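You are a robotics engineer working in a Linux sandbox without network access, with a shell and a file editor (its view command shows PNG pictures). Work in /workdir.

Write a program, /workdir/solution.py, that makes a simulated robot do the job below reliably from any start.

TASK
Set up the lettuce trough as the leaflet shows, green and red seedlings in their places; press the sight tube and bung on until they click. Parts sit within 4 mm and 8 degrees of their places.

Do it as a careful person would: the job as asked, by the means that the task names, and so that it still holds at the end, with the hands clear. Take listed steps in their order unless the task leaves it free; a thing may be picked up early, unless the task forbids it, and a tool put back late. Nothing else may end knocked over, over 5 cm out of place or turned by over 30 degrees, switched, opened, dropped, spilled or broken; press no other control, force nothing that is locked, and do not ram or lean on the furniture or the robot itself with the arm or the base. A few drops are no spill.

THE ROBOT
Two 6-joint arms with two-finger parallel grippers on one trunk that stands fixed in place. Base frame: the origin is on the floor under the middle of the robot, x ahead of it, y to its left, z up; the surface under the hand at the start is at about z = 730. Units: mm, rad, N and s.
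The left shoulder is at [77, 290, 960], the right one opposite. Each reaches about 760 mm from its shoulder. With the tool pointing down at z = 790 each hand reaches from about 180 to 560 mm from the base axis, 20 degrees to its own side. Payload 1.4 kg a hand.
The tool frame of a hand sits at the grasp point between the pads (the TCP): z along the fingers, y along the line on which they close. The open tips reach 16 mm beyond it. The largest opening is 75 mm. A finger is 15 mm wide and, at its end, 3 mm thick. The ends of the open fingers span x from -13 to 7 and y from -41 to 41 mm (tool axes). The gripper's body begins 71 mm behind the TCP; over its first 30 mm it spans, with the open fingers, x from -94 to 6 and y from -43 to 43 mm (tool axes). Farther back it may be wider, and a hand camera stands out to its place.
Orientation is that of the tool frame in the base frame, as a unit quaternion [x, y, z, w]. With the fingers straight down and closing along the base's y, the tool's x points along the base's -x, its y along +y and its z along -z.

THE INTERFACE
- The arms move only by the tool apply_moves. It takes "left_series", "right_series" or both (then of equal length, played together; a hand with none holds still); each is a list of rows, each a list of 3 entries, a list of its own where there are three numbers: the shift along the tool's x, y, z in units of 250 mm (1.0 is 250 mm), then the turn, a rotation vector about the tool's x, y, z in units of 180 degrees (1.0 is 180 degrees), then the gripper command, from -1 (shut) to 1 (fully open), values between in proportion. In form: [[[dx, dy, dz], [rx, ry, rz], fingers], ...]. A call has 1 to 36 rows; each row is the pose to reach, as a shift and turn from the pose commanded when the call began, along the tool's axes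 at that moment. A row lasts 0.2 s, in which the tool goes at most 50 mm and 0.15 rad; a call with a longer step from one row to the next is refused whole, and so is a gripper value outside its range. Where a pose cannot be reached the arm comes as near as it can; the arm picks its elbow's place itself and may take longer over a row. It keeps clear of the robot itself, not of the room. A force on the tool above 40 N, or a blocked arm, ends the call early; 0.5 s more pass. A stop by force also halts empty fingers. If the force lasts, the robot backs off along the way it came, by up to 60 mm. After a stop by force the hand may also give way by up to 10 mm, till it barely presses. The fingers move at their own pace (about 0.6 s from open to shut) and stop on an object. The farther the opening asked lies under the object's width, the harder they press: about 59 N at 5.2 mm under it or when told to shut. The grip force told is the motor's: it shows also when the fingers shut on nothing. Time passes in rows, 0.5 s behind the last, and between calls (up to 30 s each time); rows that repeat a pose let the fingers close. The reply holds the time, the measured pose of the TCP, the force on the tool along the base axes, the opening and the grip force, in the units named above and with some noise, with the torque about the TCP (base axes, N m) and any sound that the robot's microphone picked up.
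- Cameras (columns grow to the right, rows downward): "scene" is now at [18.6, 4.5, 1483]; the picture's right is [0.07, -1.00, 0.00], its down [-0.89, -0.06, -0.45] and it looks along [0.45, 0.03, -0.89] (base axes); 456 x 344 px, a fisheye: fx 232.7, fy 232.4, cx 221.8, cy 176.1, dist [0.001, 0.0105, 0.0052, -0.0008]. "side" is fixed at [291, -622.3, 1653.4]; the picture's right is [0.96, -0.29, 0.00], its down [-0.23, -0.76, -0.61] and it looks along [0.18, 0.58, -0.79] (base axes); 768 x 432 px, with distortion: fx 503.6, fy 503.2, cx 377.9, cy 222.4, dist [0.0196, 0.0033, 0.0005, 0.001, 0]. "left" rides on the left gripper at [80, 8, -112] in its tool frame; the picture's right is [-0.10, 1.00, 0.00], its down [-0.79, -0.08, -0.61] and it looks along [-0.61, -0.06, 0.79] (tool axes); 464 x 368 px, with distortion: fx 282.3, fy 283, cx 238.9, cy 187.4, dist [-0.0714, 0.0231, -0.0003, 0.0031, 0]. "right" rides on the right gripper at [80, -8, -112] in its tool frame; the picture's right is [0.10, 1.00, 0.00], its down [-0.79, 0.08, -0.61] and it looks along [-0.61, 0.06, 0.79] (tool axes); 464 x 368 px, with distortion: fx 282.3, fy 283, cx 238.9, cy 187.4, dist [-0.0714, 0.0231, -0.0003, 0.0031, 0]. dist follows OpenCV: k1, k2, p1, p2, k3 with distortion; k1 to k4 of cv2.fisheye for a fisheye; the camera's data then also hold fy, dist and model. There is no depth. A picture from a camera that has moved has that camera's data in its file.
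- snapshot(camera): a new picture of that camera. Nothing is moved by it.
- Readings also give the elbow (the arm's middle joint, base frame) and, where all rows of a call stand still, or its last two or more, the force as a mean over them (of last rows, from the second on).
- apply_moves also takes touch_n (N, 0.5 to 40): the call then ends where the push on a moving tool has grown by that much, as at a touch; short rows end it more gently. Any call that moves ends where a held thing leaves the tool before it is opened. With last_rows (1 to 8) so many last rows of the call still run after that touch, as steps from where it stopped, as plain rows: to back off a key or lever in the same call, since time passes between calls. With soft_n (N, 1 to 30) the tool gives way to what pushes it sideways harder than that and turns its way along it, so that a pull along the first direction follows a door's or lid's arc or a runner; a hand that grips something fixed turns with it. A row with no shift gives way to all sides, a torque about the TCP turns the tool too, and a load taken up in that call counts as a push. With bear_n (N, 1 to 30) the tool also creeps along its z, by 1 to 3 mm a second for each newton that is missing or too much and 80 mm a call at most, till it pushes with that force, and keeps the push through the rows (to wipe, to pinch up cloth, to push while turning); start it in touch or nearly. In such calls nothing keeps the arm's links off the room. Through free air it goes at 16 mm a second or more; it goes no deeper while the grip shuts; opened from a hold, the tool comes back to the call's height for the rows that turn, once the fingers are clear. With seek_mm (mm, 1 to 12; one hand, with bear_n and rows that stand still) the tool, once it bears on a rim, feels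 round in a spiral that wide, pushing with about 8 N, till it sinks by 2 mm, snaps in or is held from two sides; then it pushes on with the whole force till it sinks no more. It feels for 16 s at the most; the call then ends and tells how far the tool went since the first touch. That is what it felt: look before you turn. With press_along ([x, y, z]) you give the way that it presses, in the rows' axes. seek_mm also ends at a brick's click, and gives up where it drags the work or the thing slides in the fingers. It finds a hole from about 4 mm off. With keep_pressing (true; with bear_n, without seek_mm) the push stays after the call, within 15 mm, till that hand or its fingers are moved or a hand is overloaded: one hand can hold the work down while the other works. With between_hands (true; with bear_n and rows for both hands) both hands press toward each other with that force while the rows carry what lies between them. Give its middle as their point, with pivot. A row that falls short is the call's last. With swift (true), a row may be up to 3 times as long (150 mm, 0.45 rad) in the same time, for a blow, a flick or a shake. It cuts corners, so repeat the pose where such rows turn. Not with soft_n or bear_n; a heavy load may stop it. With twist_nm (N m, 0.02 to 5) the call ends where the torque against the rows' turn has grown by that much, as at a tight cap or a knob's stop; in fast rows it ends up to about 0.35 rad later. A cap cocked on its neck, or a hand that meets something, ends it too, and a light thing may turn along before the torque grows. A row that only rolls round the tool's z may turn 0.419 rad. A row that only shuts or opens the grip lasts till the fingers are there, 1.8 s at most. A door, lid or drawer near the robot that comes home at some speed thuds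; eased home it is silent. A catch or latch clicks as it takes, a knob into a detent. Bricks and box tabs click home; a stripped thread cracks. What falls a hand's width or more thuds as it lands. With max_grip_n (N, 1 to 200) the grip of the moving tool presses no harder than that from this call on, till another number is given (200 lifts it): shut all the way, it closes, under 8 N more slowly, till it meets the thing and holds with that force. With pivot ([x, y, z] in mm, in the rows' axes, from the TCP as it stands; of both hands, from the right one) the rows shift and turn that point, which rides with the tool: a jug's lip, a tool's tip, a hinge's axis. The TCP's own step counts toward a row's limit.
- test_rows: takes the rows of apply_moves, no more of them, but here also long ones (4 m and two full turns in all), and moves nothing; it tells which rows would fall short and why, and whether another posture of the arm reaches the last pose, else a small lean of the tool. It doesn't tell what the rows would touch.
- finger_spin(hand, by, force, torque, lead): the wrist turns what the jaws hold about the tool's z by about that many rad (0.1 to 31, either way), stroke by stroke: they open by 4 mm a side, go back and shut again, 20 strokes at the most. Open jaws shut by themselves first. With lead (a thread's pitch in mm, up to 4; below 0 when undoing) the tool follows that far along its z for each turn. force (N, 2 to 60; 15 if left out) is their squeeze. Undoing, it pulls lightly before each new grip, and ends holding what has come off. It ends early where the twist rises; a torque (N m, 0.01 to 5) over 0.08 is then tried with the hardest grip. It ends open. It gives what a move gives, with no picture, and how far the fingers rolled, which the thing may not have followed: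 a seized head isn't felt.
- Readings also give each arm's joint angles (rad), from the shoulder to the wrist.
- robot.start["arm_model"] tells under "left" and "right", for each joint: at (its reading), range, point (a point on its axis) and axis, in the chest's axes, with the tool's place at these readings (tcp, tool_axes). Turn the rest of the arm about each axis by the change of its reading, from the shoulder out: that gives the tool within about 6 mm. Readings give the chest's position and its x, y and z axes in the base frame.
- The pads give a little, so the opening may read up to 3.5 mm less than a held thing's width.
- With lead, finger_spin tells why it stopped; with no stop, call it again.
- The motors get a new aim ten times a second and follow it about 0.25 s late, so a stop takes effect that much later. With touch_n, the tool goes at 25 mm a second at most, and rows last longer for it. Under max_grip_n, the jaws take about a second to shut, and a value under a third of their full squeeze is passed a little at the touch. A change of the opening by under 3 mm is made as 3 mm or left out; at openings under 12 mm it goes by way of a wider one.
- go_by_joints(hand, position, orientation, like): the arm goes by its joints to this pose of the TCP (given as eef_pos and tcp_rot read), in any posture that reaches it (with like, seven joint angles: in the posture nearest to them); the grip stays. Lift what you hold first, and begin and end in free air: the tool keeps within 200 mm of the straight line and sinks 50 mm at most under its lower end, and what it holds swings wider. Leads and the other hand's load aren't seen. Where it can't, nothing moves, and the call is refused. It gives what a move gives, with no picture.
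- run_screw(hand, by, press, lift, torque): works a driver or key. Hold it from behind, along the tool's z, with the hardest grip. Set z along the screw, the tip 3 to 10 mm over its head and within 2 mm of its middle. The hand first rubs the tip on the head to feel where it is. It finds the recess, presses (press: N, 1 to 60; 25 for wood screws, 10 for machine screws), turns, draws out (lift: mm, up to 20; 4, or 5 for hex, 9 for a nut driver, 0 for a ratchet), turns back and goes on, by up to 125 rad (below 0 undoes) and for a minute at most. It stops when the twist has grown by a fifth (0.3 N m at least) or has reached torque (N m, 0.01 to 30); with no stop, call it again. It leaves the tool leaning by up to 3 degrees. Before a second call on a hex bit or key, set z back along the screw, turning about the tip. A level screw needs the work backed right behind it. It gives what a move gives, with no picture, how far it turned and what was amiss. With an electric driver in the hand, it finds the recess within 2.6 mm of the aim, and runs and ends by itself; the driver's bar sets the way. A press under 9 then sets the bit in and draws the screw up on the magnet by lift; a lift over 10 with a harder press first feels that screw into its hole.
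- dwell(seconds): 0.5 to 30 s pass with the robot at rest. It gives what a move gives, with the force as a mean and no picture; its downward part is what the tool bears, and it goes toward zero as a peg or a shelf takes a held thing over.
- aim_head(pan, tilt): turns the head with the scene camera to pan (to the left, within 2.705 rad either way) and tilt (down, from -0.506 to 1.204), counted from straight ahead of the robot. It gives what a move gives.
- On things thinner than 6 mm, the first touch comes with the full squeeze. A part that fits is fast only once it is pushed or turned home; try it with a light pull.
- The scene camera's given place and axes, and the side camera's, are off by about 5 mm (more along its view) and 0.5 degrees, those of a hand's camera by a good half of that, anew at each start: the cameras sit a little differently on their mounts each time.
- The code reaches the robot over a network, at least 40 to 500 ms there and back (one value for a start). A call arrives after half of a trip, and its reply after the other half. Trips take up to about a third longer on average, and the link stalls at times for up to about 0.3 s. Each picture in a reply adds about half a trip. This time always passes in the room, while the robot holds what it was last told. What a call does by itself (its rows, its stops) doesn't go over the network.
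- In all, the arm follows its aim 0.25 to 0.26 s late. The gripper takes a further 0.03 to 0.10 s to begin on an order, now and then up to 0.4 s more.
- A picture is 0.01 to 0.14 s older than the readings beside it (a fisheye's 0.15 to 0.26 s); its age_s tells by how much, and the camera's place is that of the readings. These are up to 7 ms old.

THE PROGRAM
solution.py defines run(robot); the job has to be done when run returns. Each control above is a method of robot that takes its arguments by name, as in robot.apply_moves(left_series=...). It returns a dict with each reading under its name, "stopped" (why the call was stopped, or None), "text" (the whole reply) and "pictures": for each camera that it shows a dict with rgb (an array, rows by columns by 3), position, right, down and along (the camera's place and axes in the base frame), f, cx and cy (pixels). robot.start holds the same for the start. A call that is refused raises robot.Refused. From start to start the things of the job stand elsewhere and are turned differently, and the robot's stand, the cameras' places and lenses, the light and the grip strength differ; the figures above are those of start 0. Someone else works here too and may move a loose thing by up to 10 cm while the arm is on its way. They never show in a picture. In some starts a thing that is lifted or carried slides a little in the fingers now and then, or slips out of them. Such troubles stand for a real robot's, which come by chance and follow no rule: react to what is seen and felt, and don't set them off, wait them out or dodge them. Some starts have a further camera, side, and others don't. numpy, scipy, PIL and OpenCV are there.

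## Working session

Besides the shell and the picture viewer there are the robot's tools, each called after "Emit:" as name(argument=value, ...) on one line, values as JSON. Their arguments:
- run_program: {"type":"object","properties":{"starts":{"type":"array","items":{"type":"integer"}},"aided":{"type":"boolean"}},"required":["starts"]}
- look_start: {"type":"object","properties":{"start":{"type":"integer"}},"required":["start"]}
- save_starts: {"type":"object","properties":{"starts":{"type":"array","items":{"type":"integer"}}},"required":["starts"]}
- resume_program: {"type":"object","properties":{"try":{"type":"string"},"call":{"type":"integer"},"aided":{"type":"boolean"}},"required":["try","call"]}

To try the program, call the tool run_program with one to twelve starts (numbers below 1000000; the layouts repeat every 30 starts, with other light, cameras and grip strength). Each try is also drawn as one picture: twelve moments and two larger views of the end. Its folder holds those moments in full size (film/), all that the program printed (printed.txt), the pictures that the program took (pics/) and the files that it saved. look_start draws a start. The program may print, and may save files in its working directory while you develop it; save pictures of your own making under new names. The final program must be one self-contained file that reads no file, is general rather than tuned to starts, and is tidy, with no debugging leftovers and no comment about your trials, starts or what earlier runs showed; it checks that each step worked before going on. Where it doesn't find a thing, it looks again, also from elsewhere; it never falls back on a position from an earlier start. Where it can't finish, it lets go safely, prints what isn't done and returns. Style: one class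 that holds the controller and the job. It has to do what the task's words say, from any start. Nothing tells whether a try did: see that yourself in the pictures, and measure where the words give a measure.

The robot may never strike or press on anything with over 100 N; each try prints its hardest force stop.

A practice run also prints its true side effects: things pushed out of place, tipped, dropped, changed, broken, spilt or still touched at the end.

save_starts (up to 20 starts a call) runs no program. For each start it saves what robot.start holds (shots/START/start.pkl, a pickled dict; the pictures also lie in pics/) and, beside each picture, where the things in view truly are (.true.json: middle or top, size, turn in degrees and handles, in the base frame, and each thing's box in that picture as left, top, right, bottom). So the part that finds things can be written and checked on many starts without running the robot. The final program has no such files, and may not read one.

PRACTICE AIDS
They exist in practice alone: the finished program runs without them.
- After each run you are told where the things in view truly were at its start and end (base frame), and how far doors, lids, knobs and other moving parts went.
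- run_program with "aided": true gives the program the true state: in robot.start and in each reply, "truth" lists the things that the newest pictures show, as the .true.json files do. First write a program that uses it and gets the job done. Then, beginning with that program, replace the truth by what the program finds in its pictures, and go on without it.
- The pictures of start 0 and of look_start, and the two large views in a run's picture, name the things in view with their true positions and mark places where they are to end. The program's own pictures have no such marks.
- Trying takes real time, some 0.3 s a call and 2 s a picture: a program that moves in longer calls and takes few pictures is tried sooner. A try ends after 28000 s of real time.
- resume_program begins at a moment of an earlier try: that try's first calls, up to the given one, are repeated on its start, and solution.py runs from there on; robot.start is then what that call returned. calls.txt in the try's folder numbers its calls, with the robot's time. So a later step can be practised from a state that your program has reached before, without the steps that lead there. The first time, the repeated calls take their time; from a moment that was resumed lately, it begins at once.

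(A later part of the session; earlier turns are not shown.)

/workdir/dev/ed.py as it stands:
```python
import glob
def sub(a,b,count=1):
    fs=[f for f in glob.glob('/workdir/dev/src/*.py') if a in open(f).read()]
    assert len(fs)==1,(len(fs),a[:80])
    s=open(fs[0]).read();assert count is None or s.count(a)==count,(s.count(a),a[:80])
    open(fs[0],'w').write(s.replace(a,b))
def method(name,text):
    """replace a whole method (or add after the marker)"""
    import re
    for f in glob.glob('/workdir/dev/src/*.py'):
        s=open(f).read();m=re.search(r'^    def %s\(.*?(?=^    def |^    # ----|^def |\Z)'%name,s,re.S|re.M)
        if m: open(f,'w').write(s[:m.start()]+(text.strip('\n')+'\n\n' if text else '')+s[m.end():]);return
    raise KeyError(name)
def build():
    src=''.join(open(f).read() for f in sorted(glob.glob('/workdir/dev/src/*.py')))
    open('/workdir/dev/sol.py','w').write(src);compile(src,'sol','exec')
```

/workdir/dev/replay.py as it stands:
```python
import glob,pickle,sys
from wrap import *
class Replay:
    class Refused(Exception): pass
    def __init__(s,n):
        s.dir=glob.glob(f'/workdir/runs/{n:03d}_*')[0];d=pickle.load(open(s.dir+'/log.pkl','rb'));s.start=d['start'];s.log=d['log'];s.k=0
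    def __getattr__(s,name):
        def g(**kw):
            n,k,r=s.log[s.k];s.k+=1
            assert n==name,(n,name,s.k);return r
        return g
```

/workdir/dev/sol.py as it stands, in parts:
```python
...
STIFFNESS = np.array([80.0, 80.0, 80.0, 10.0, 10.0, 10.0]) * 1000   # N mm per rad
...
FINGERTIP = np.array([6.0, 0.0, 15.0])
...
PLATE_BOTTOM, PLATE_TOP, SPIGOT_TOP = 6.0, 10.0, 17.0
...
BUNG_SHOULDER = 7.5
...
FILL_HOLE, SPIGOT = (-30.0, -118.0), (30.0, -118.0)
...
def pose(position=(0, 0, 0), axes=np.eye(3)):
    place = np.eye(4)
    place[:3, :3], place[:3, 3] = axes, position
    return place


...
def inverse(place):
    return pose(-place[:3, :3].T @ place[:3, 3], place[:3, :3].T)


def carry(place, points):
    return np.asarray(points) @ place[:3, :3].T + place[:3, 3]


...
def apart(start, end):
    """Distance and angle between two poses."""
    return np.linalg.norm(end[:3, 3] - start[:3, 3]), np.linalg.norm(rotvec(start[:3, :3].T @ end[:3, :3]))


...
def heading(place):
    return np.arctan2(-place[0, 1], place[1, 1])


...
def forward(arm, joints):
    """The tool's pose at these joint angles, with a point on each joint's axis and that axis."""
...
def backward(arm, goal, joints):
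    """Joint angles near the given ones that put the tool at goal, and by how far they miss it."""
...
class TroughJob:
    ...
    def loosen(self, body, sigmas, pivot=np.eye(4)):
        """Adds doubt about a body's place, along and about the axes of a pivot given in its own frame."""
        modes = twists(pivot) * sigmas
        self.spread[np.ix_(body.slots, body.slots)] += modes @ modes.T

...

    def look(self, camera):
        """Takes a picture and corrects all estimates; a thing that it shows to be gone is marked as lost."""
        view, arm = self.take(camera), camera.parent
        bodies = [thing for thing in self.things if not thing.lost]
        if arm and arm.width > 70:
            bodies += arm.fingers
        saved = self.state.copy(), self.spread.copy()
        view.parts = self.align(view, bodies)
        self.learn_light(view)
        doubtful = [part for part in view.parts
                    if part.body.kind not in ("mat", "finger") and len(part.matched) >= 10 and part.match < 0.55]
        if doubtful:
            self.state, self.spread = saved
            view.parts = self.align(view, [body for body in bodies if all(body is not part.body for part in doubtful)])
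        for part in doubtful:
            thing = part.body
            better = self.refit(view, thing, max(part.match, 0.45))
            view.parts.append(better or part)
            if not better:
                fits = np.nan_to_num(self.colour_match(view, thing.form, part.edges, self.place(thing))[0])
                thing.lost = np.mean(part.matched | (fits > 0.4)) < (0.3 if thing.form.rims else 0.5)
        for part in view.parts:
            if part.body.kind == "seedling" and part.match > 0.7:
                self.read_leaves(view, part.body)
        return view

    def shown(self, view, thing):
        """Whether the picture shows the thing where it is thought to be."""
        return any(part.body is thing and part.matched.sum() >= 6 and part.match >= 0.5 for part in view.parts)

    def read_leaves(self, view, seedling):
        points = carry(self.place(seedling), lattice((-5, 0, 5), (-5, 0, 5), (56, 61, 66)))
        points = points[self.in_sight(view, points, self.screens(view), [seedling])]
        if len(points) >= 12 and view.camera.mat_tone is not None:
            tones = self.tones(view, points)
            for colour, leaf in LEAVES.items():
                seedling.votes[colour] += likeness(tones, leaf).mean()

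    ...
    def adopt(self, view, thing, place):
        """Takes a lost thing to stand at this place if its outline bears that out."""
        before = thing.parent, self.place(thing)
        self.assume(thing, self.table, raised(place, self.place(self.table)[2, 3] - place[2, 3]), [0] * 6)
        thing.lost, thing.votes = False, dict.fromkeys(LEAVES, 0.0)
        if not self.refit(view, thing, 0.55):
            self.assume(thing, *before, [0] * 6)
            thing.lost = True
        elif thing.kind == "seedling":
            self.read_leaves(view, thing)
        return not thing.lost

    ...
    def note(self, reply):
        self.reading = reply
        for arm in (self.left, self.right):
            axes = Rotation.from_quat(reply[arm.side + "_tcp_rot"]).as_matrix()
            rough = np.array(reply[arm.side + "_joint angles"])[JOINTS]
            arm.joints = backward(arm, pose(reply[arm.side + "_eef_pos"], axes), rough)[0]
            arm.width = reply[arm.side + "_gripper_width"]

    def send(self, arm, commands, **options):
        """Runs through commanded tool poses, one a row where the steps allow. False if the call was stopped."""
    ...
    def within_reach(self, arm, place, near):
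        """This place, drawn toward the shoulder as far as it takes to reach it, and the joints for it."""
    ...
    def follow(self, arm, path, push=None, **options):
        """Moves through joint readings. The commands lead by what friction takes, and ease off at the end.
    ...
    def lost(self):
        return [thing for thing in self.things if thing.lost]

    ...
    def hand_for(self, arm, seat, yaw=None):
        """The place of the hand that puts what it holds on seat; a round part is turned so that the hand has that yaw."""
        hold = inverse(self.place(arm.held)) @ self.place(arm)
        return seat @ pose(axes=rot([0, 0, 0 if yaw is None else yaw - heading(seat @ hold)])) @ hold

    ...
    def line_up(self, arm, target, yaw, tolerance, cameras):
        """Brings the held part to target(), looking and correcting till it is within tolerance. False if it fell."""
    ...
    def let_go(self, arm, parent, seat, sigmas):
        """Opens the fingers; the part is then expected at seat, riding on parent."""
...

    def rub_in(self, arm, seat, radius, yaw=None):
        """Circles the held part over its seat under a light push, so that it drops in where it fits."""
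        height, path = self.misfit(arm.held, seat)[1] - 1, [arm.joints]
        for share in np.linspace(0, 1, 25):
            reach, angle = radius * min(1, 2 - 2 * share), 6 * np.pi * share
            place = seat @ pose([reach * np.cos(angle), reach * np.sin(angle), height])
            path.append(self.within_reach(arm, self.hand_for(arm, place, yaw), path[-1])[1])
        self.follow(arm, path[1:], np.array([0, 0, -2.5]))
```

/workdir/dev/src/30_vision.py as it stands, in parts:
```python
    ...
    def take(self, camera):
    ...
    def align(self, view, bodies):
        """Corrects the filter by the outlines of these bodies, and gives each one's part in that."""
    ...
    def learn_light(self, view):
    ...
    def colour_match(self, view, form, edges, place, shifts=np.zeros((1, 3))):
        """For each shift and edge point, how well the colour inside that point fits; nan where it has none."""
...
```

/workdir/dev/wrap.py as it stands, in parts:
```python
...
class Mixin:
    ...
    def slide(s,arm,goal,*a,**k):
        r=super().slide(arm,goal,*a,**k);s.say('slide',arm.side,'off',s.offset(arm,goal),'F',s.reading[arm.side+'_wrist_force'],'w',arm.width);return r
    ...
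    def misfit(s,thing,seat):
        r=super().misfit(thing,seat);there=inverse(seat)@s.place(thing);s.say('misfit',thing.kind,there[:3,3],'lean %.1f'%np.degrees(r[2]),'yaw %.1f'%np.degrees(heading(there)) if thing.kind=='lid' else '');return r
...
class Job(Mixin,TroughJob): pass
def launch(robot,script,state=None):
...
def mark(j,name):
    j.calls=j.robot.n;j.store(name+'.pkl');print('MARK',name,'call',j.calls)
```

View /tmp/a.png

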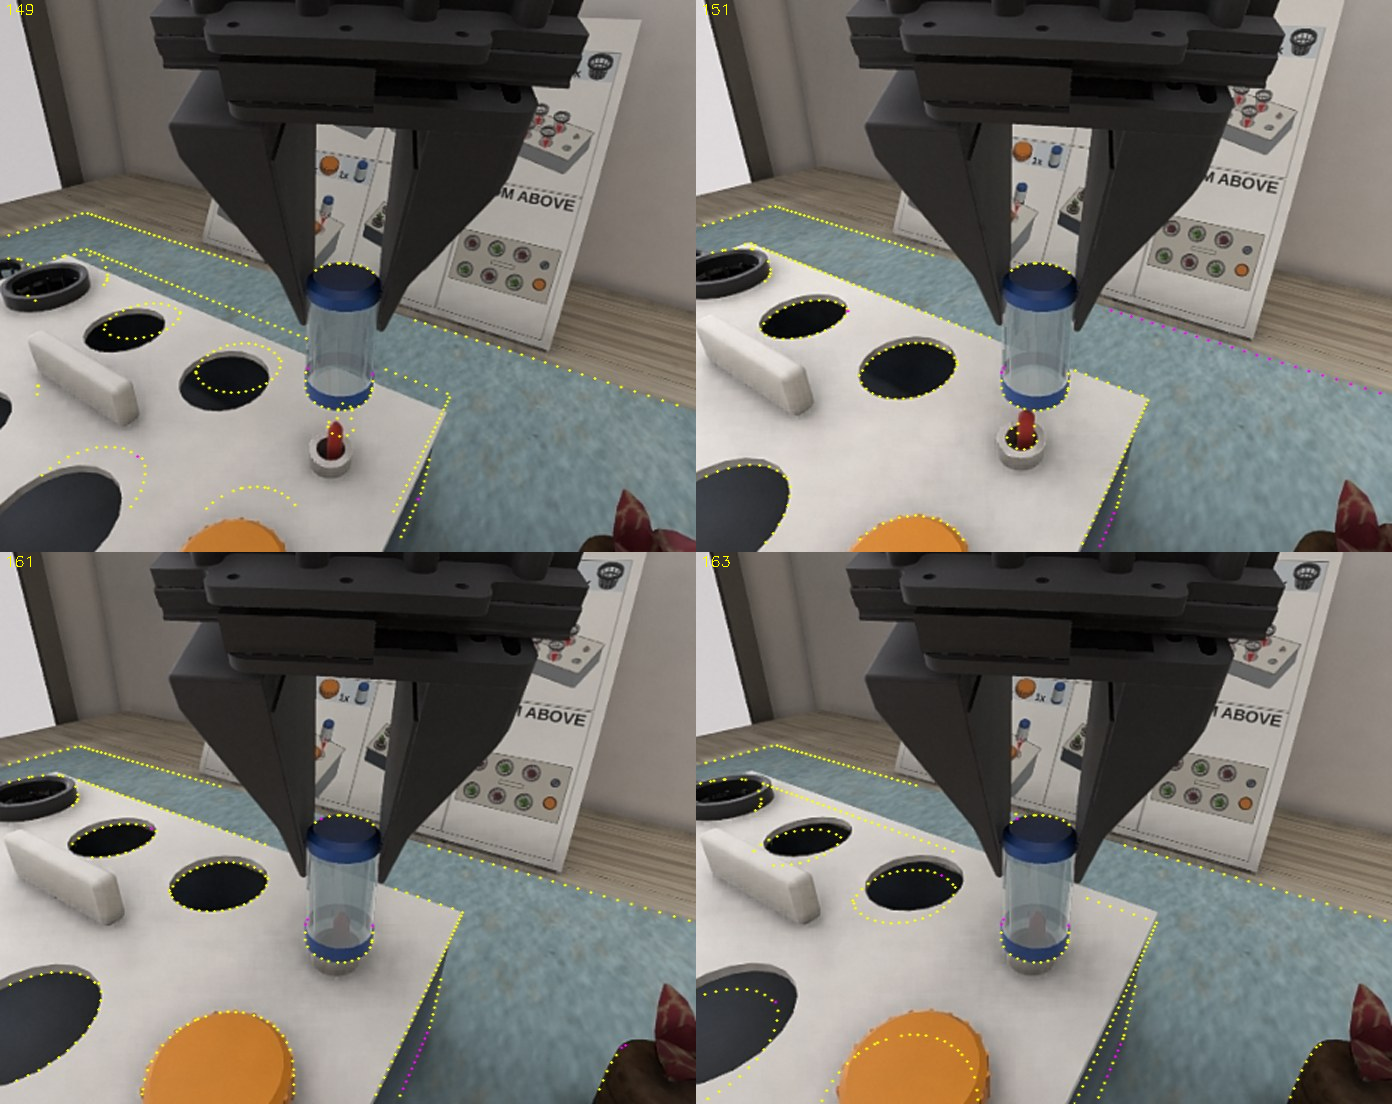

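```bash
cd /workdir/dev; python3 - <<'E'
from ed import *
method('refit','''
    def family(self, thing):
        """The thing and all that rides on it."""
        riders = [other for other in self.things if other.parent is thing and not other.lost]
        return [thing] + [member for rider in riders for member in self.family(rider)]

    def evidence(self, parts, thing):
        """How many edge points of a thing and its riders were looked for, and the share that was found."""
        parts = [part for part in parts if part.body in self.family(thing)]
        count = sum(len(part.matched) for part in parts)
        return count, sum(part.match * len(part.matched) for part in parts) / max(count, 1)

    def refit(self, view, thing, needed):
        """Looks for a thing near where it should be; keeps the result only if that share of its outline fits."""
        saved = self.state.copy(), self.spread.copy()
        if thing.parent.side:
            self.loosen(thing, [3, 0.5, 3, 0.02, 0.15, 0.03], inverse(thing.base))
        elif thing.parent is self.table:
            self.loosen(thing, [6, 6, 0, 0, 0, 0.03 if thing.form.rims else 0])
        else:
            self.loosen(thing, [3, 3, 3, 0.02, 0.02, 0.02])
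        parts = self.align(view, self.family(thing))
        count, match = self.evidence(parts, thing)
        if count < 8 or match < needed:
            self.state, self.spread = saved
            return False
        view.parts = [part for part in view.parts if part.body not in self.family(thing)] + parts
        return True
''')
method('look','''
    def look(self, camera):
        """Takes a picture and corrects all estimates; a thing that it shows to be gone is marked as lost."""
        view, arm = self.take(camera), camera.parent
        bodies = [thing for thing in self.things if not thing.lost]
        if arm and arm.width > 70:
            bodies += arm.fingers
        saved = self.state.copy(), self.spread.copy()
        view.parts = self.align(view, bodies)
        self.learn_light(view)
        doubtful = [part for part in view.parts if part.body.kind not in ("mat", "finger") and self.doubts(view, part.body)]
        if doubtful:
            self.state, self.spread = saved
            aside = [member for part in doubtful for member in self.family(part.body)]
            view.parts = [part for part in view.parts if part.body in aside]
            view.parts += self.align(view, [body for body in bodies if body not in aside])
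        for part in doubtful:
            thing = part.body
            if self.doubts(view, thing) and not self.refit(view, thing, max(self.evidence(view.parts, thing)[1] + 0.15, 0.6)):
                fits = np.nan_to_num(self.colour_match(view, thing.form, part.edges, self.place(thing))[0])
                thing.lost = np.mean(part.matched | (fits > 0.4)) < (0.3 if thing.form.rims else 0.5)
        for part in view.parts:
            if part.body.kind == "seedling" and part.match > 0.7:
                self.read_leaves(view, part.body)
        return view

    def doubts(self, view, thing):
        count, match = self.evidence(view.parts, thing)
        return count >= 10 and match < 0.55
''')
method('shown','''
    def shown(self, view, thing):
        """Whether the picture shows the thing where it is thought to be."""
        count, match = self.evidence(view.parts, thing)
        return count >= 8 and match >= 0.55
''')
sub("if not self.refit(view, thing, 0.55):","if not self.refit(view, thing, 0.7):")
method('rub_in','''
    def rub_in(self, arm, seat, radius, yaw=None):
        """Spirals the held part in on its seat under a light push, so that it drops in where it fits."""
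        height, path = self.misfit(arm.held, seat)[1] - 1, [arm.joints]
        for share in np.linspace(0, 1, 33):
            reach, angle = radius * min(0.5 + 8 * share, 1.1 * (1 - share)), 8 * np.pi * share
            place = seat @ pose([reach * np.cos(angle), reach * np.sin(angle), height])
            path.append(self.within_reach(arm, self.hand_for(arm, place, yaw), path[-1])[1])
        self.follow(arm, path[1:], np.array([0, 0, -1.5]))
''')
build()
E
cat > /workdir/solution.py <<'E'
import sys
sys.path.insert(0,'/workdir/dev')
from wrap import *
def script(j):
    arm=j.right;thing=arm.held;spot=[*SPIGOT,PLATE_TOP]
    def seat(h=0.): return j.place(j.lid)@pose(np.add(spot,[0,0,h]))
    yaw=heading(j.place(arm))
    j.line_up(arm,lambda:seat(12),yaw,1.0,[arm.camera]);mark(j,'tubeover')
    j.slide(arm,j.hand_for(arm,seat(0),yaw),4,np.zeros(3));j.look(arm.camera);m=j.misfit(thing,seat())
    if m[1]>4: j.rub_in(arm,seat(),6,yaw);j.look(arm.camera);j.misfit(thing,seat())
    mark(j,'tubein')
    for f in (5,10,15,20,25):
        ok=j.slide(arm,j.hand_for(arm,seat(0),yaw),4,np.array([0,0,-f]));print(f,ok,j.reading['stopped']);j.look(arm.camera);j.misfit(thing,seat())
        if not ok: break
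def run(robot): launch(robot,script,'/workdir/runs/017_start8/tubeover.pkl')
E
```

```text
(no output)
```

Emit:
resume_program(try="017_start8", call=159, aided=true)

```text
start 8: the program ran to its end; ended at 290 s after 15 calls; force stops 0; side effects: trough sight is still touched; picture: runs/018_start8/film.png
truly, at the start (base frame, mm): lettuce trough middle [488.0, 30.0, 773.0], turned -90.0 degrees; level float middle [645.0, -205.0, 783.0], turned -90.0 degrees; trough lid middle [662.0, 30.0, 755.0], turned -90.0 degrees; net cup middle [465.0, 265.0, 761.0], turned -90.0 degrees; green lettuce seedling middle [465.0, -280.0, 777.0], turned -90.0 degrees; net cup middle [465.0, 340.0, 761.0], turned -90.0 degrees; red lettuce seedling middle [465.0, -205.0, 777.0], turned -40.0 degrees; net cup middle [465.0, 415.0, 761.0], turned -90.0 degrees; green lettuce seedling middle [545.0, -280.0, 777.0], turned 10.0 degrees; net cup middle [545.0, 265.0, 761.0], turned -90.0 degrees; red lettuce seedling middle [465.0, -355.0, 777.0], turned 60.0 degrees; net cup middle [545.0, 340.0, 761.0], turned -90.0 degrees; green lettuce seedling middle [545.0, -355.0, 777.0], turned 110.0 degrees; net cup middle [545.0, 415.0, 761.0], turned -90.0 degrees; red lettuce seedling middle [545.0, -205.0, 777.0], turned 160.0 degrees; sight tube middle [645.0, -280.0, 762.0], turned -90.0 degrees
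truly, at the end (base frame, mm): lettuce trough middle [488.0, 30.0, 773.0], turned -90.0 degrees; level float middle [519.0, -88.0, 787.0], turned -75.0 degrees; trough lid middle [488.0, 31.0, 816.0], turned -90.0 degrees; net cup middle [530.0, 138.0, 798.0], turned -55.0 degrees; green lettuce seedling middle [465.0, -280.0, 777.0], turned -90.0 degrees; net cup middle [447.0, 259.0, 761.0], turned -90.0 degrees; red lettuce seedling middle [465.0, -205.0, 777.0], turned -40.0 degrees; net cup middle [465.0, 415.0, 761.0], turned -90.0 degrees; green lettuce seedling middle [545.0, -280.0, 777.0], turned 10.0 degrees; net cup middle [545.0, 265.0, 761.0], turned -90.0 degrees; red lettuce seedling middle [465.0, -355.0, 777.0], turned 60.0 degrees; net cup middle [545.0, 340.0, 761.0], turned -90.0 degrees; green lettuce seedling middle [545.0, -355.0, 777.0], turned 110.0 degrees; net cup middle [545.0, 415.0, 761.0], turned -90.0 degrees; red lettuce seedling middle [545.0, -205.0, 777.0], turned 160.0 degrees; sight tube middle [517.0, -87.0, 834.0], turned -67.0 degrees
#160 t274 look right jump [-0.1  0.   0. ] 0.0 trou11:0.64 tube29:0.97  | tube true [  42. -115.  121.] tilt 1 err [-0.8  0.4 -1.2] lean 0.4
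#160 t274 misfit tube [12.2  3.  14.4] lean 0.3 
#161 t277 settle right off [-0.1  0.1  0.4] ang 0.2 lag [[-9, -19, -13, -15, -12, -14], [9, 24, 12, 13, 12, 14]]
#162 t277 look right jump [-0.3 -0.   0.4] 0.1 trou18:0.44 tube29:0.86  | tube true [  29. -117.  107.] tilt 2 err [-0.2 -0.1 -1. ] lean 0.2
#162 t277 misfit tube [-0.3  0.4  0.6] lean 0.2 
MARK tubeover call 162
#163 t280 slide right off [ 0.4 -0.3  1.7] F [-0.1, -0.6, 1.5] w 23.2
#164 t280 look right jump [-0.   0.3  0.4] 0.2 trou22:0.41 tube28:0.75  | tube true [  30. -117.   97.] tilt 2 err [-1.9 -0.6  0.3] lean 1.0
#164 t280 misfit tube [-1.3 -0.2  3.9] lean 1.0 
MARK tubein call 164
#165 t282 slide right off [-2.1  1.3  1.6] F [-1.2, -2.1, 6.0] w 23.2
5 True None
#166 t282 look right jump [ 0.9 -0.1  1.3] 0.2 trou21:0.43 tube29:0.72  | tube true [  30. -117.   96.] tilt 1 err [-2.1 -0.4  0.9] lean 0.6
#166 t282 misfit tube [-0.9  0.   3.5] lean 0.7 
#167 t284 slide right off [-2.4  0.8  0.8] F [-1.6, -1.0, 11.7] w 23.2
10 True None
#168 t284 look right jump [1.  0.3 2. ] 0.3 trou22:0.50 tube30:0.77  | tube true [  30. -117.   96.] tilt 1 err [-2.  -0.4  0.7] lean 0.5
#168 t284 misfit tube [-0.9 -0.1  3.3] lean 0.6 
   # 169 TEXT ['heard: snap']
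#169 t286 slide right off [-2.6  0.2  0.8] F [-1.5, -0.4, 16.5] w 23.2
15 True None
#170 t286 look right jump [0.3 0.3 0.9] 0.3 trou23:0.48 tube30:0.60  | tube true [  29. -117.   95.] tilt 1 err [-1.7 -1.2  0.8] lean 0.3
#170 t286 misfit tube [-1.8 -0.8  2.4] lean 0.4 
#171 t288 slide right off [-4.9  0.  -0.8] F [1.5, -0.8, 20.6] w 23.2
20 True None
#172 t288 look right jump [1.8 1.3 1.7] 0.7 trou23:0.43 tube30:0.60  | tube true [  29. -117.   95.] tilt 1 err [-1.9 -1.1  0.9] lean 0.6
#172 t288 misfit tube [-2.1 -0.8  2.5] lean 0.7 
#173 t290 slide right off [-3.5 -0.2 -0.6] F [-0.6, -0.2, 24.8] w 23.2
25 True None
#174 t290 look right jump [0.9 0.7 2.2] 0.4 trou23:0.43 tube30:0.57  | tube true [  29. -117.   95.] tilt 0 err [-1.8 -1.3  0.8] lean 0.3
#174 t290 misfit tube [-1.9 -0.9  2.5] lean 0.4 
real 41 sim 290 calls 174
```

```bash
cd /workdir; cut -c1-300 runs/018_start8/printed.txt | head -60
```

```text
#160 t274 look right jump [-0.1  0.   0. ] 0.0 trou11:0.64 tube29:0.97  | tube true [  42. -115.  121.] tilt 1 err [-0.8  0.4 -1.2] lean 0.4
#160 t274 misfit tube [12.2  3.  14.4] lean 0.3 
#161 t277 settle right off [-0.1  0.1  0.4] ang 0.2 lag [[-9, -19, -13, -15, -12, -14], [9, 24, 12, 13, 12, 14]]
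#162 t277 look right jump [-0.3 -0.   0.4] 0.1 trou18:0.44 tube29:0.86  | tube true [  29. -117.  107.] tilt 2 err [-0.2 -0.1 -1. ] lean 0.2
#162 t277 misfit tube [-0.3  0.4  0.6] lean 0.2 
MARK tubeover call 162
#163 t280 slide right off [ 0.4 -0.3  1.7] F [-0.1, -0.6, 1.5] w 23.2
#164 t280 look right jump [-0.   0.3  0.4] 0.2 trou22:0.41 tube28:0.75  | tube true [  30. -117.   97.] tilt 2 err [-1.9 -0.6  0.3] lean 1.0
#164 t280 misfit tube [-1.3 -0.2  3.9] lean 1.0 
MARK tubein call 164
#165 t282 slide right off [-2.1  1.3  1.6] F [-1.2, -2.1, 6.0] w 23.2
5 True None
#166 t282 look right jump [ 0.9 -0.1  1.3] 0.2 trou21:0.43 tube29:0.72  | tube true [  30. -117.   96.] tilt 1 err [-2.1 -0.4  0.9] lean 0.6
#166 t282 misfit tube [-0.9  0.   3.5] lean 0.7 
#167 t284 slide right off [-2.4  0.8  0.8] F [-1.6, -1.0, 11.7] w 23.2
10 True None
#168 t284 look right jump [1.  0.3 2. ] 0.3 trou22:0.50 tube30:0.77  | tube true [  30. -117.   96.] tilt 1 err [-2.  -0.4  0.7] lean 0.5
#168 t284 misfit tube [-0.9 -0.1  3.3] lean 0.6 
   # 169 TEXT ['heard: snap']
#169 t286 slide right off [-2.6  0.2  0.8] F [-1.5, -0.4, 16.5] w 23.2
15 True None
#170 t286 look right jump [0.3 0.3 0.9] 0.3 trou23:0.48 tube30:0.60  | tube true [  29. -117.   95.] tilt 1 err [-1.7 -1.2  0.8] lean 0.3
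#170 t286 misfit tube [-1.8 -0.8  2.4] lean 0.4 
#171 t288 slide right off [-4.9  0.  -0.8] F [1.5, -0.8, 20.6] w 23.2
20 True None
#172 t288 look right jump [1.8 1.3 1.7] 0.7 trou23:0.43 tube30:0.60  | tube true [  29. -117.   95.] tilt 1 err [-1.9 -1.1  0.9] lean 0.6
#172 t288 misfit tube [-2.1 -0.8  2.5] lean 0.7 
#173 t290 slide right off [-3.5 -0.2 -0.6] F [-0.6, -0.2, 24.8] w 23.2
25 True None
#174 t290 look right jump [0.9 0.7 2.2] 0.4 trou23:0.43 tube30:0.57  | tube true [  29. -117.   95.] tilt 0 err [-1.8 -1.3  0.8] lean 0.3
#174 t290 misfit tube [-1.9 -0.9  2.5] lean 0.4 
real 41 sim 290 calls 174
```

```bash
cd /workdir/dev; cat > /workdir/solution.py <<'E'
import sys
sys.path.insert(0,'/workdir/dev')
from wrap import *
def script(j):
    arm=j.left;thing=arm.held;spot=[*FILL_HOLE,PLATE_TOP-BUNG_SHOULDER]
    def seat(h=0.): return j.place(j.lid)@pose(np.add(spot,[0,0,h]))
    yaw=heading(j.place(arm));goal=j.place(arm)
    for f in (5,10,15,20,25,29,33):
        ok=j.slide(arm,goal,4,np.array([0,0,-f]));print(f,ok,j.reading['stopped'],apart(arm.command,forward(arm,arm.joints)[0]))
        if f in (5,15,25): j.look(arm.camera);j.misfit(thing,seat())
        if not ok: break
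    j.slide(arm,goal,4,np.array([0,0,-12]));j.slide(arm,goal,4,np.array([0,0,0]));j.look(arm.camera);j.misfit(thing,seat())
    j.let_go(arm,j.lid,j.place(thing),[1,1,1.5,.03,.03,0]);j.misfit(thing,seat())
def run(robot): launch(robot,script,'/workdir/runs/017_start8/bungin.pkl')
E
```

```text
(no output)
```

Emit:
resume_program(try="017_start8", call=132, aided=true)

```text
start 8: the program ran to its end; ended at 240 s after 14 calls; force stops 0; side effects: none; picture: runs/019_start8/film.png
truly, at the start (base frame, mm): lettuce trough middle [488.0, 30.0, 773.0], turned -90.0 degrees; level float middle [645.0, -205.0, 783.0], turned -90.0 degrees; trough lid middle [662.0, 30.0, 755.0], turned -90.0 degrees; net cup middle [465.0, 265.0, 761.0], turned -90.0 degrees; green lettuce seedling middle [465.0, -280.0, 777.0], turned -90.0 degrees; net cup middle [465.0, 340.0, 761.0], turned -90.0 degrees; red lettuce seedling middle [465.0, -205.0, 777.0], turned -40.0 degrees; net cup middle [465.0, 415.0, 761.0], turned -90.0 degrees; green lettuce seedling middle [545.0, -280.0, 777.0], turned 10.0 degrees; net cup middle [545.0, 265.0, 761.0], turned -90.0 degrees; red lettuce seedling middle [465.0, -355.0, 777.0], turned 60.0 degrees; net cup middle [545.0, 340.0, 761.0], turned -90.0 degrees; green lettuce seedling middle [545.0, -355.0, 777.0], turned 110.0 degrees; net cup middle [545.0, 415.0, 761.0], turned -90.0 degrees; red lettuce seedling middle [545.0, -205.0, 777.0], turned 160.0 degrees; sight tube middle [645.0, -280.0, 762.0], turned -90.0 degrees
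truly, at the end (base frame, mm): lettuce trough middle [488.0, 30.0, 773.0], turned -90.0 degrees; level float middle [519.0, -88.0, 787.0], turned -75.0 degrees; trough lid middle [487.0, 30.0, 816.0], turned -90.0 degrees; net cup middle [532.0, 139.0, 798.0], turned -55.0 degrees; green lettuce seedling middle [465.0, -280.0, 777.0], turned -90.0 degrees; net cup middle [447.0, 259.0, 761.0], turned -90.0 degrees; red lettuce seedling middle [465.0, -205.0, 777.0], turned -40.0 degrees; net cup middle [465.0, 415.0, 761.0], turned -90.0 degrees; green lettuce seedling middle [545.0, -280.0, 777.0], turned 10.0 degrees; net cup middle [545.0, 265.0, 761.0], turned -90.0 degrees; red lettuce seedling middle [465.0, -355.0, 777.0], turned 60.0 degrees; net cup middle [545.0, 340.0, 761.0], turned -90.0 degrees; green lettuce seedling middle [545.0, -355.0, 777.0], turned 110.0 degrees; net cup middle [545.0, 415.0, 761.0], turned -90.0 degrees; red lettuce seedling middle [545.0, -205.0, 777.0], turned 160.0 degrees; sight tube middle [645.0, -280.0, 762.0], turned -90.0 degrees
#133 t224 slide left off [-0.7  0.3 -1.2] F [-0.7, 1.0, 4.1] w 35.0
5 True None (np.float64(29.948853577142586), np.float64(0.08391939214917339))
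#134 t224 look left jump [ 0.2 -0.7  0.9] 0.1 trou20:0.75 seed15:0.73 seed15:0.67 bung29:1.00 
#134 t224 misfit bung [-0.4 -0.4  1.7] lean 0.2 
#135 t226 slide left off [-1.2  0.4 -1.8] F [-0.9, 0.9, 10.3] w 35.0
10 True None (np.float64(60.67154873633434), np.float64(0.17294701527387388))
#136 t228 slide left off [-2.8  0.1 -2.9] F [0.2, 0.0, 14.2] w 35.0
15 True None (np.float64(89.70451889119899), np.float64(0.25503045960834764))
#137 t228 look left jump [ 1.1 -1.6  2. ] 0.6 trou21:0.71 seed16:0.75 seed15:0.67 bung29:1.00 
#137 t228 misfit bung [-0.7 -0.2  1.7] lean 0.3 
#138 t230 slide left off [-2.6  0.4 -2.8] F [-1.6, 0.6, 19.1] w 35.0
20 True None (np.float64(119.65556338718545), np.float64(0.3441556904327491))
   # 139 TEXT ['heard: snap', 'stopped in row 4 (left hand): the arm was blocked; the commanded pose is now the measured one']
#139 t232 slide left off [1.4 0.1 0.6] F [0.2, -0.8, 4.6] w 35.0
25 False stopped in row 4 (left hand): the arm was blocked; the commanded pose is now the measured one (np.float64(0.0), np.float64(0.0))
#140 t232 look left jump [-0.8  0.7 -0.4] 0.3 trou20:0.75 seed15:0.73 seed15:0.73 bung29:1.00 
#140 t232 misfit bung [-0.3 -0.3  0.8] lean 0.7 
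#141 t234 slide left off [-2.9 -0.7 -4.3] F [1.6, -1.3, 11.2] w 35.0
#142 t236 slide left off [ 0.4 -0.1 -0.7] F [-2.8, 0.6, -0.7] w 35.0
#143 t236 look left jump [-0.2  0.1  0.3] 0.2 trou21:0.71 seed16:0.75 seed15:0.67 bung29:1.00 
#143 t236 misfit bung [-0.3 -0.5  0.4] lean 0.4 
#144 t238 fingers (49.0, 200) w 49.0 f 0.0
#145 t240 slide left off [-6.7  0.6 -9.5] F [-1.6, 1.4, -0.2] w 49.0
#146 t240 look left jump [-0.4 -0.6  0.8] 0.0 trou20:0.70 seed12:0.75 seed17:0.65 
#146 t240 misfit bung [-0.1 -0.2  0.3] lean 0.6 
real 42 sim 240 calls 146
```

```bash
cd /workdir/dev; cat > t_x.py <<'E'
from replay import *
np.set_printoptions(precision=3)
def load(state):
    j=Job.__new__(Job);vars(j).update(pickle.load(open(state,'rb')));return j
for run,state,side in ((18,'017_start8/tubeover','right'),(19,'017_start8/bungin','left')):
    j=load(f'/workdir/runs/{state}.pkl');R=Replay(run);arm=getattr(j,side)
    for name,kw,r in R.log:
        if name!='apply_moves': continue
        rows=kw[side+'_series'];q0=arm.joints
        cmd=arm.command@pose(np.array(rows[-1][0])*250,rot(np.array(rows[-1][1])*np.pi))
        j.note(r);qc=backward(arm,cmd,arm.joints)[0]
        print(run,len(rows),'err',qc-(q0 if r['stopped'] else arm.joints),np.round(apart(cmd,forward(arm,arm.joints)[0]),2),r[side+'_wrist_force'],bool(r['stopped']))
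        arm.command=forward(arm,arm.joints)[0] if r['stopped'] else cmd
E
python3 t_x.py; grep -l "blocked" /workdir/runs/00[4-8]*/printed.txt; grep -h -B3 -A1 "blocked" /workdir/runs/00[4-8]*/printed.txt | cut -c1-220 | head -40
```

```text
18 9 err [-0.001  0.001  0.003 -0.006 -0.002 -0.001] [0.93 0.  ] [0.5, -0.3, 0.2] False
18 7 err [-0.     0.002  0.007 -0.009 -0.004 -0.003] [2.27 0.  ] [-0.1, -0.6, 1.5] False
18 4 err [-0.002  0.038  0.017  0.028 -0.003 -0.001] [30.38  0.08] [-1.2, -2.1, 6.0] False
18 4 err [-0.005  0.067  0.038  0.063 -0.004 -0.003] [57.99  0.17] [-1.6, -1.0, 11.7] False
18 4 err [-0.003  0.094  0.065  0.088  0.    -0.002] [84.75  0.25] [-1.5, -0.4, 16.5] False
18 4 err [-0.002  0.121  0.086  0.108  0.004 -0.003] [107.83   0.31] [1.5, -0.8, 20.6] False
18 4 err [-0.002  0.153  0.098  0.146  0.006 -0.004] [132.09   0.4 ] [-0.6, -0.2, 24.8] False
19 4 err [0.    0.029 0.021 0.034 0.001 0.002] [29.95  0.08] [-0.7, 1.0, 4.1] False
19 4 err [ 0.001  0.064  0.037  0.073 -0.001 -0.004] [60.67  0.17] [-0.9, 0.9, 10.3] False
19 4 err [0.    0.094 0.06  0.101 0.003 0.003] [89.7   0.26] [0.2, 0.0, 14.2] False
19 4 err [-0.001  0.128  0.08   0.136 -0.003 -0.006] [119.66   0.34] [-1.6, 0.6, 19.1] False
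19 4 err [-0.001  0.162  0.1    0.172 -0.003 -0.006] [152.67   0.44] [0.2, -0.8, 4.6] True
19 5 err [ 0.     0.083  0.025  0.103  0.003 -0.   ] [70.83  0.21] [1.6, -1.3, 11.2] False
19 6 err [ 0.001  0.002 -0.013  0.014  0.001 -0.003] [1.79 0.01] [-2.8, 0.6, -0.7] False
19 2 err [-0.     0.003 -0.012 -0.002 -0.    -0.005] [4.54 0.01] [-1.7, 0.3, -0.1] False
19 6 err [ 0.002 -0.006 -0.02  -0.003  0.002  0.003] [12.14  0.03] [-1.6, 1.4, -0.2] False
/workdir/runs/008_start8/printed.txt
right 6 dq [ 0.  44.  27.2 78.3  1.8  0.3] moved [0. 1. 0. 2. 2. 0.] [-0.2 -0.  -1. ] [-0.67, 0.28, 4.79] [-0.02, -0.06, -0.02] None
right 8 dq [  0.   57.   37.3 107.1   1.1   0.4] moved [ 0.  3. -1.  0.  4.  0.] [-0.3 -0.4 -1.8] [2.43, -0.46, 8.13] [0.01, 0.0, -0.03] None
right 10 dq [  0.   70.   45.4 130.9   4.4   0.4] moved [0. 5. 0. 3. 2. 0.] [-1.5 -0.4 -3.1] [1.3, -0.15, 9.05] [-0.01, -0.02, -0.01] None
STOP stopped in row 6 (right hand): the arm was blocked (hand on something outside); the commanded pose is now the measured one
right 12 dq [ -2.   92.   52.5 164.7   5.6   0.5] moved [ 2. -2.  2. -4.  2.  0.] [0.6 0.7 1.1] [0.26, 0.05, 12.19] [0.03, -0.01, 0.02] stopped in row 6 (right hand): the arm was blocked (hand on something outside); the 
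time: 24.8
--
chest axes: [[1.0, 0.0, 0.0002], [0.0, 1.0, -0.0001], [-0.0002, 0.0001, 1.0]]
head pan, tilt: [0.157, 0.965]
stops so far: 1
stopped in row 6 (right hand): the arm was blocked (hand on something outside); the commanded pose is now the measured one
 right t 27.1 cmd [ 660. -370.  870.] dp [13.9 -0.9 68.4] dR [ -1.8 -14.9  -0.3] dq(mrad) [   0.8 -203.6  244.7 -303.7    3.     7.3] F [-0.8, 0.6, -1.6] w 0.0
```

```bash
cd /workdir/dev; cat > /workdir/solution.py <<'E'
import sys
sys.path.insert(0,'/workdir/dev')
from wrap import *
def script(j):
    arm=j.left;thing=arm.held;spot=[*FILL_HOLE,PLATE_TOP-BUNG_SHOULDER]
    def seat(h=0.): return j.place(j.lid)@pose(np.add(spot,[0,0,h]))
    q=arm.joints
    def cmd(f):
        tool,points,axes=forward(arm,q)
        return forward(arm,q+np.cross(axes,carry(tool,FINGERTIP)-points)@[0,0,-f]/STIFFNESS)[0]
    for seq in ([6,12,18],[22],[26],[30],[34],[30,24,18,12,6,0],[5,10,15,20,25,30,35],[30,24,18,12,6,0]):
        t=j.reading['time'];ok=j.send(arm,[cmd(f) for f in seq]);print(seq,ok,j.reading['time']-t,j.reading['left_wrist_force'],j.reading['left_ft_torque'],(arm.joints-q)*1000)
        if not ok and len(seq)==1: break
    j.look(arm.camera);j.misfit(thing,seat())
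    t=j.reading['time'];ok=j.send(arm,[cmd(f) for f in [5,10,15,20,25,30,35,35]]);print(ok,j.reading['time']-t,j.reading['left_wrist_force'],(arm.joints-q)*1000)
    j.look(arm.camera);j.misfit(thing,seat())
def run(robot): launch(robot,script,'/workdir/runs/017_start8/bungin.pkl')
E
```

```text
(no output)
```

Emit:
resume_program(try="017_start8", call=132, aided=true)

```text
start 8: the program ran to its end; ended at 229 s after 6 calls; force stops 0; side effects: trough bung is still touched; picture: runs/020_start8/film.png
truly, at the start (base frame, mm): lettuce trough middle [488.0, 30.0, 773.0], turned -90.0 degrees; level float middle [645.0, -205.0, 783.0], turned -90.0 degrees; trough lid middle [662.0, 30.0, 755.0], turned -90.0 degrees; net cup middle [465.0, 265.0, 761.0], turned -90.0 degrees; green lettuce seedling middle [465.0, -280.0, 777.0], turned -90.0 degrees; net cup middle [465.0, 340.0, 761.0], turned -90.0 degrees; red lettuce seedling middle [465.0, -205.0, 777.0], turned -40.0 degrees; net cup middle [465.0, 415.0, 761.0], turned -90.0 degrees; green lettuce seedling middle [545.0, -280.0, 777.0], turned 10.0 degrees; net cup middle [545.0, 265.0, 761.0], turned -90.0 degrees; red lettuce seedling middle [465.0, -355.0, 777.0], turned 60.0 degrees; net cup middle [545.0, 340.0, 761.0], turned -90.0 degrees; green lettuce seedling middle [545.0, -355.0, 777.0], turned 110.0 degrees; net cup middle [545.0, 415.0, 761.0], turned -90.0 degrees; red lettuce seedling middle [545.0, -205.0, 777.0], turned 160.0 degrees; sight tube middle [645.0, -280.0, 762.0], turned -90.0 degrees
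truly, at the end (base frame, mm): lettuce trough middle [488.0, 30.0, 773.0], turned -90.0 degrees; level float middle [519.0, -88.0, 787.0], turned -75.0 degrees; trough lid middle [488.0, 30.0, 816.0], turned -90.0 degrees; net cup middle [531.0, 138.0, 798.0], turned -55.0 degrees; green lettuce seedling middle [465.0, -280.0, 777.0], turned -90.0 degrees; red lettuce seedling middle [465.0, -205.0, 777.0], turned -40.0 degrees; net cup middle [465.0, 415.0, 761.0], turned -90.0 degrees; green lettuce seedling middle [545.0, -280.0, 777.0], turned 10.0 degrees; net cup middle [545.0, 265.0, 761.0], turned -90.0 degrees; red lettuce seedling middle [465.0, -355.0, 777.0], turned 60.0 degrees; net cup middle [545.0, 340.0, 761.0], turned -90.0 degrees; green lettuce seedling middle [545.0, -355.0, 777.0], turned 110.0 degrees; net cup middle [545.0, 415.0, 761.0], turned -90.0 degrees; red lettuce seedling middle [545.0, -205.0, 777.0], turned 160.0 degrees; sight tube middle [645.0, -280.0, 762.0], turned -90.0 degrees; filler bung middle [457.0, -88.0, 814.0], turned -134.0 degrees
[6, 12, 18] True 1.6999999999999886 [-1.3, -0.3, 15.7] [-0.06, -0.02, 0.0] [ 0.2  4.5  2.9 11.   0.4 -4.6]
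[22] True 0.9000000000000057 [-1.5, 0.2, 19.9] [-0.01, -0.12, -0.03] [ 0.2  9.6 -3.2 18.9  2.  -4.9]
   # 135 TEXT ['heard: snap', 'stopped in row 1 (left hand): the arm was blocked; the commanded pose is now the measured one']
[26] False 1.299999999999983 [-0.2, -1.1, 3.3] [-0.13, 0.13, 0.03] [ 0.3  7.6 -6.3  7.9 -0.1 -3.2]
#136 t226 look left jump [ 0.4 -0.4  1. ] 0.3 trou21:0.71 seed15:0.73 seed15:0.73 bung29:1.00 
#136 t226 misfit bung [-0.5 -0.1  0.6] lean 0.5 
   # 137 TEXT ['stopped in row 8 (left hand): the arm was blocked; the commanded pose is now the measured one']
False 2.9000000000000057 [-0.6, 0.4, 2.8] [  0.   -4.5  21.9 -18.5  -2.1   0.2]
#138 t229 look left jump [ 0.6 -0.7  1.6] 0.3 trou21:0.71 seed15:0.73 seed15:0.73 bung29:1.00 
#138 t229 misfit bung [-0.4 -0.4  0.6] lean 0.5 
real 20 sim 229 calls 138
```

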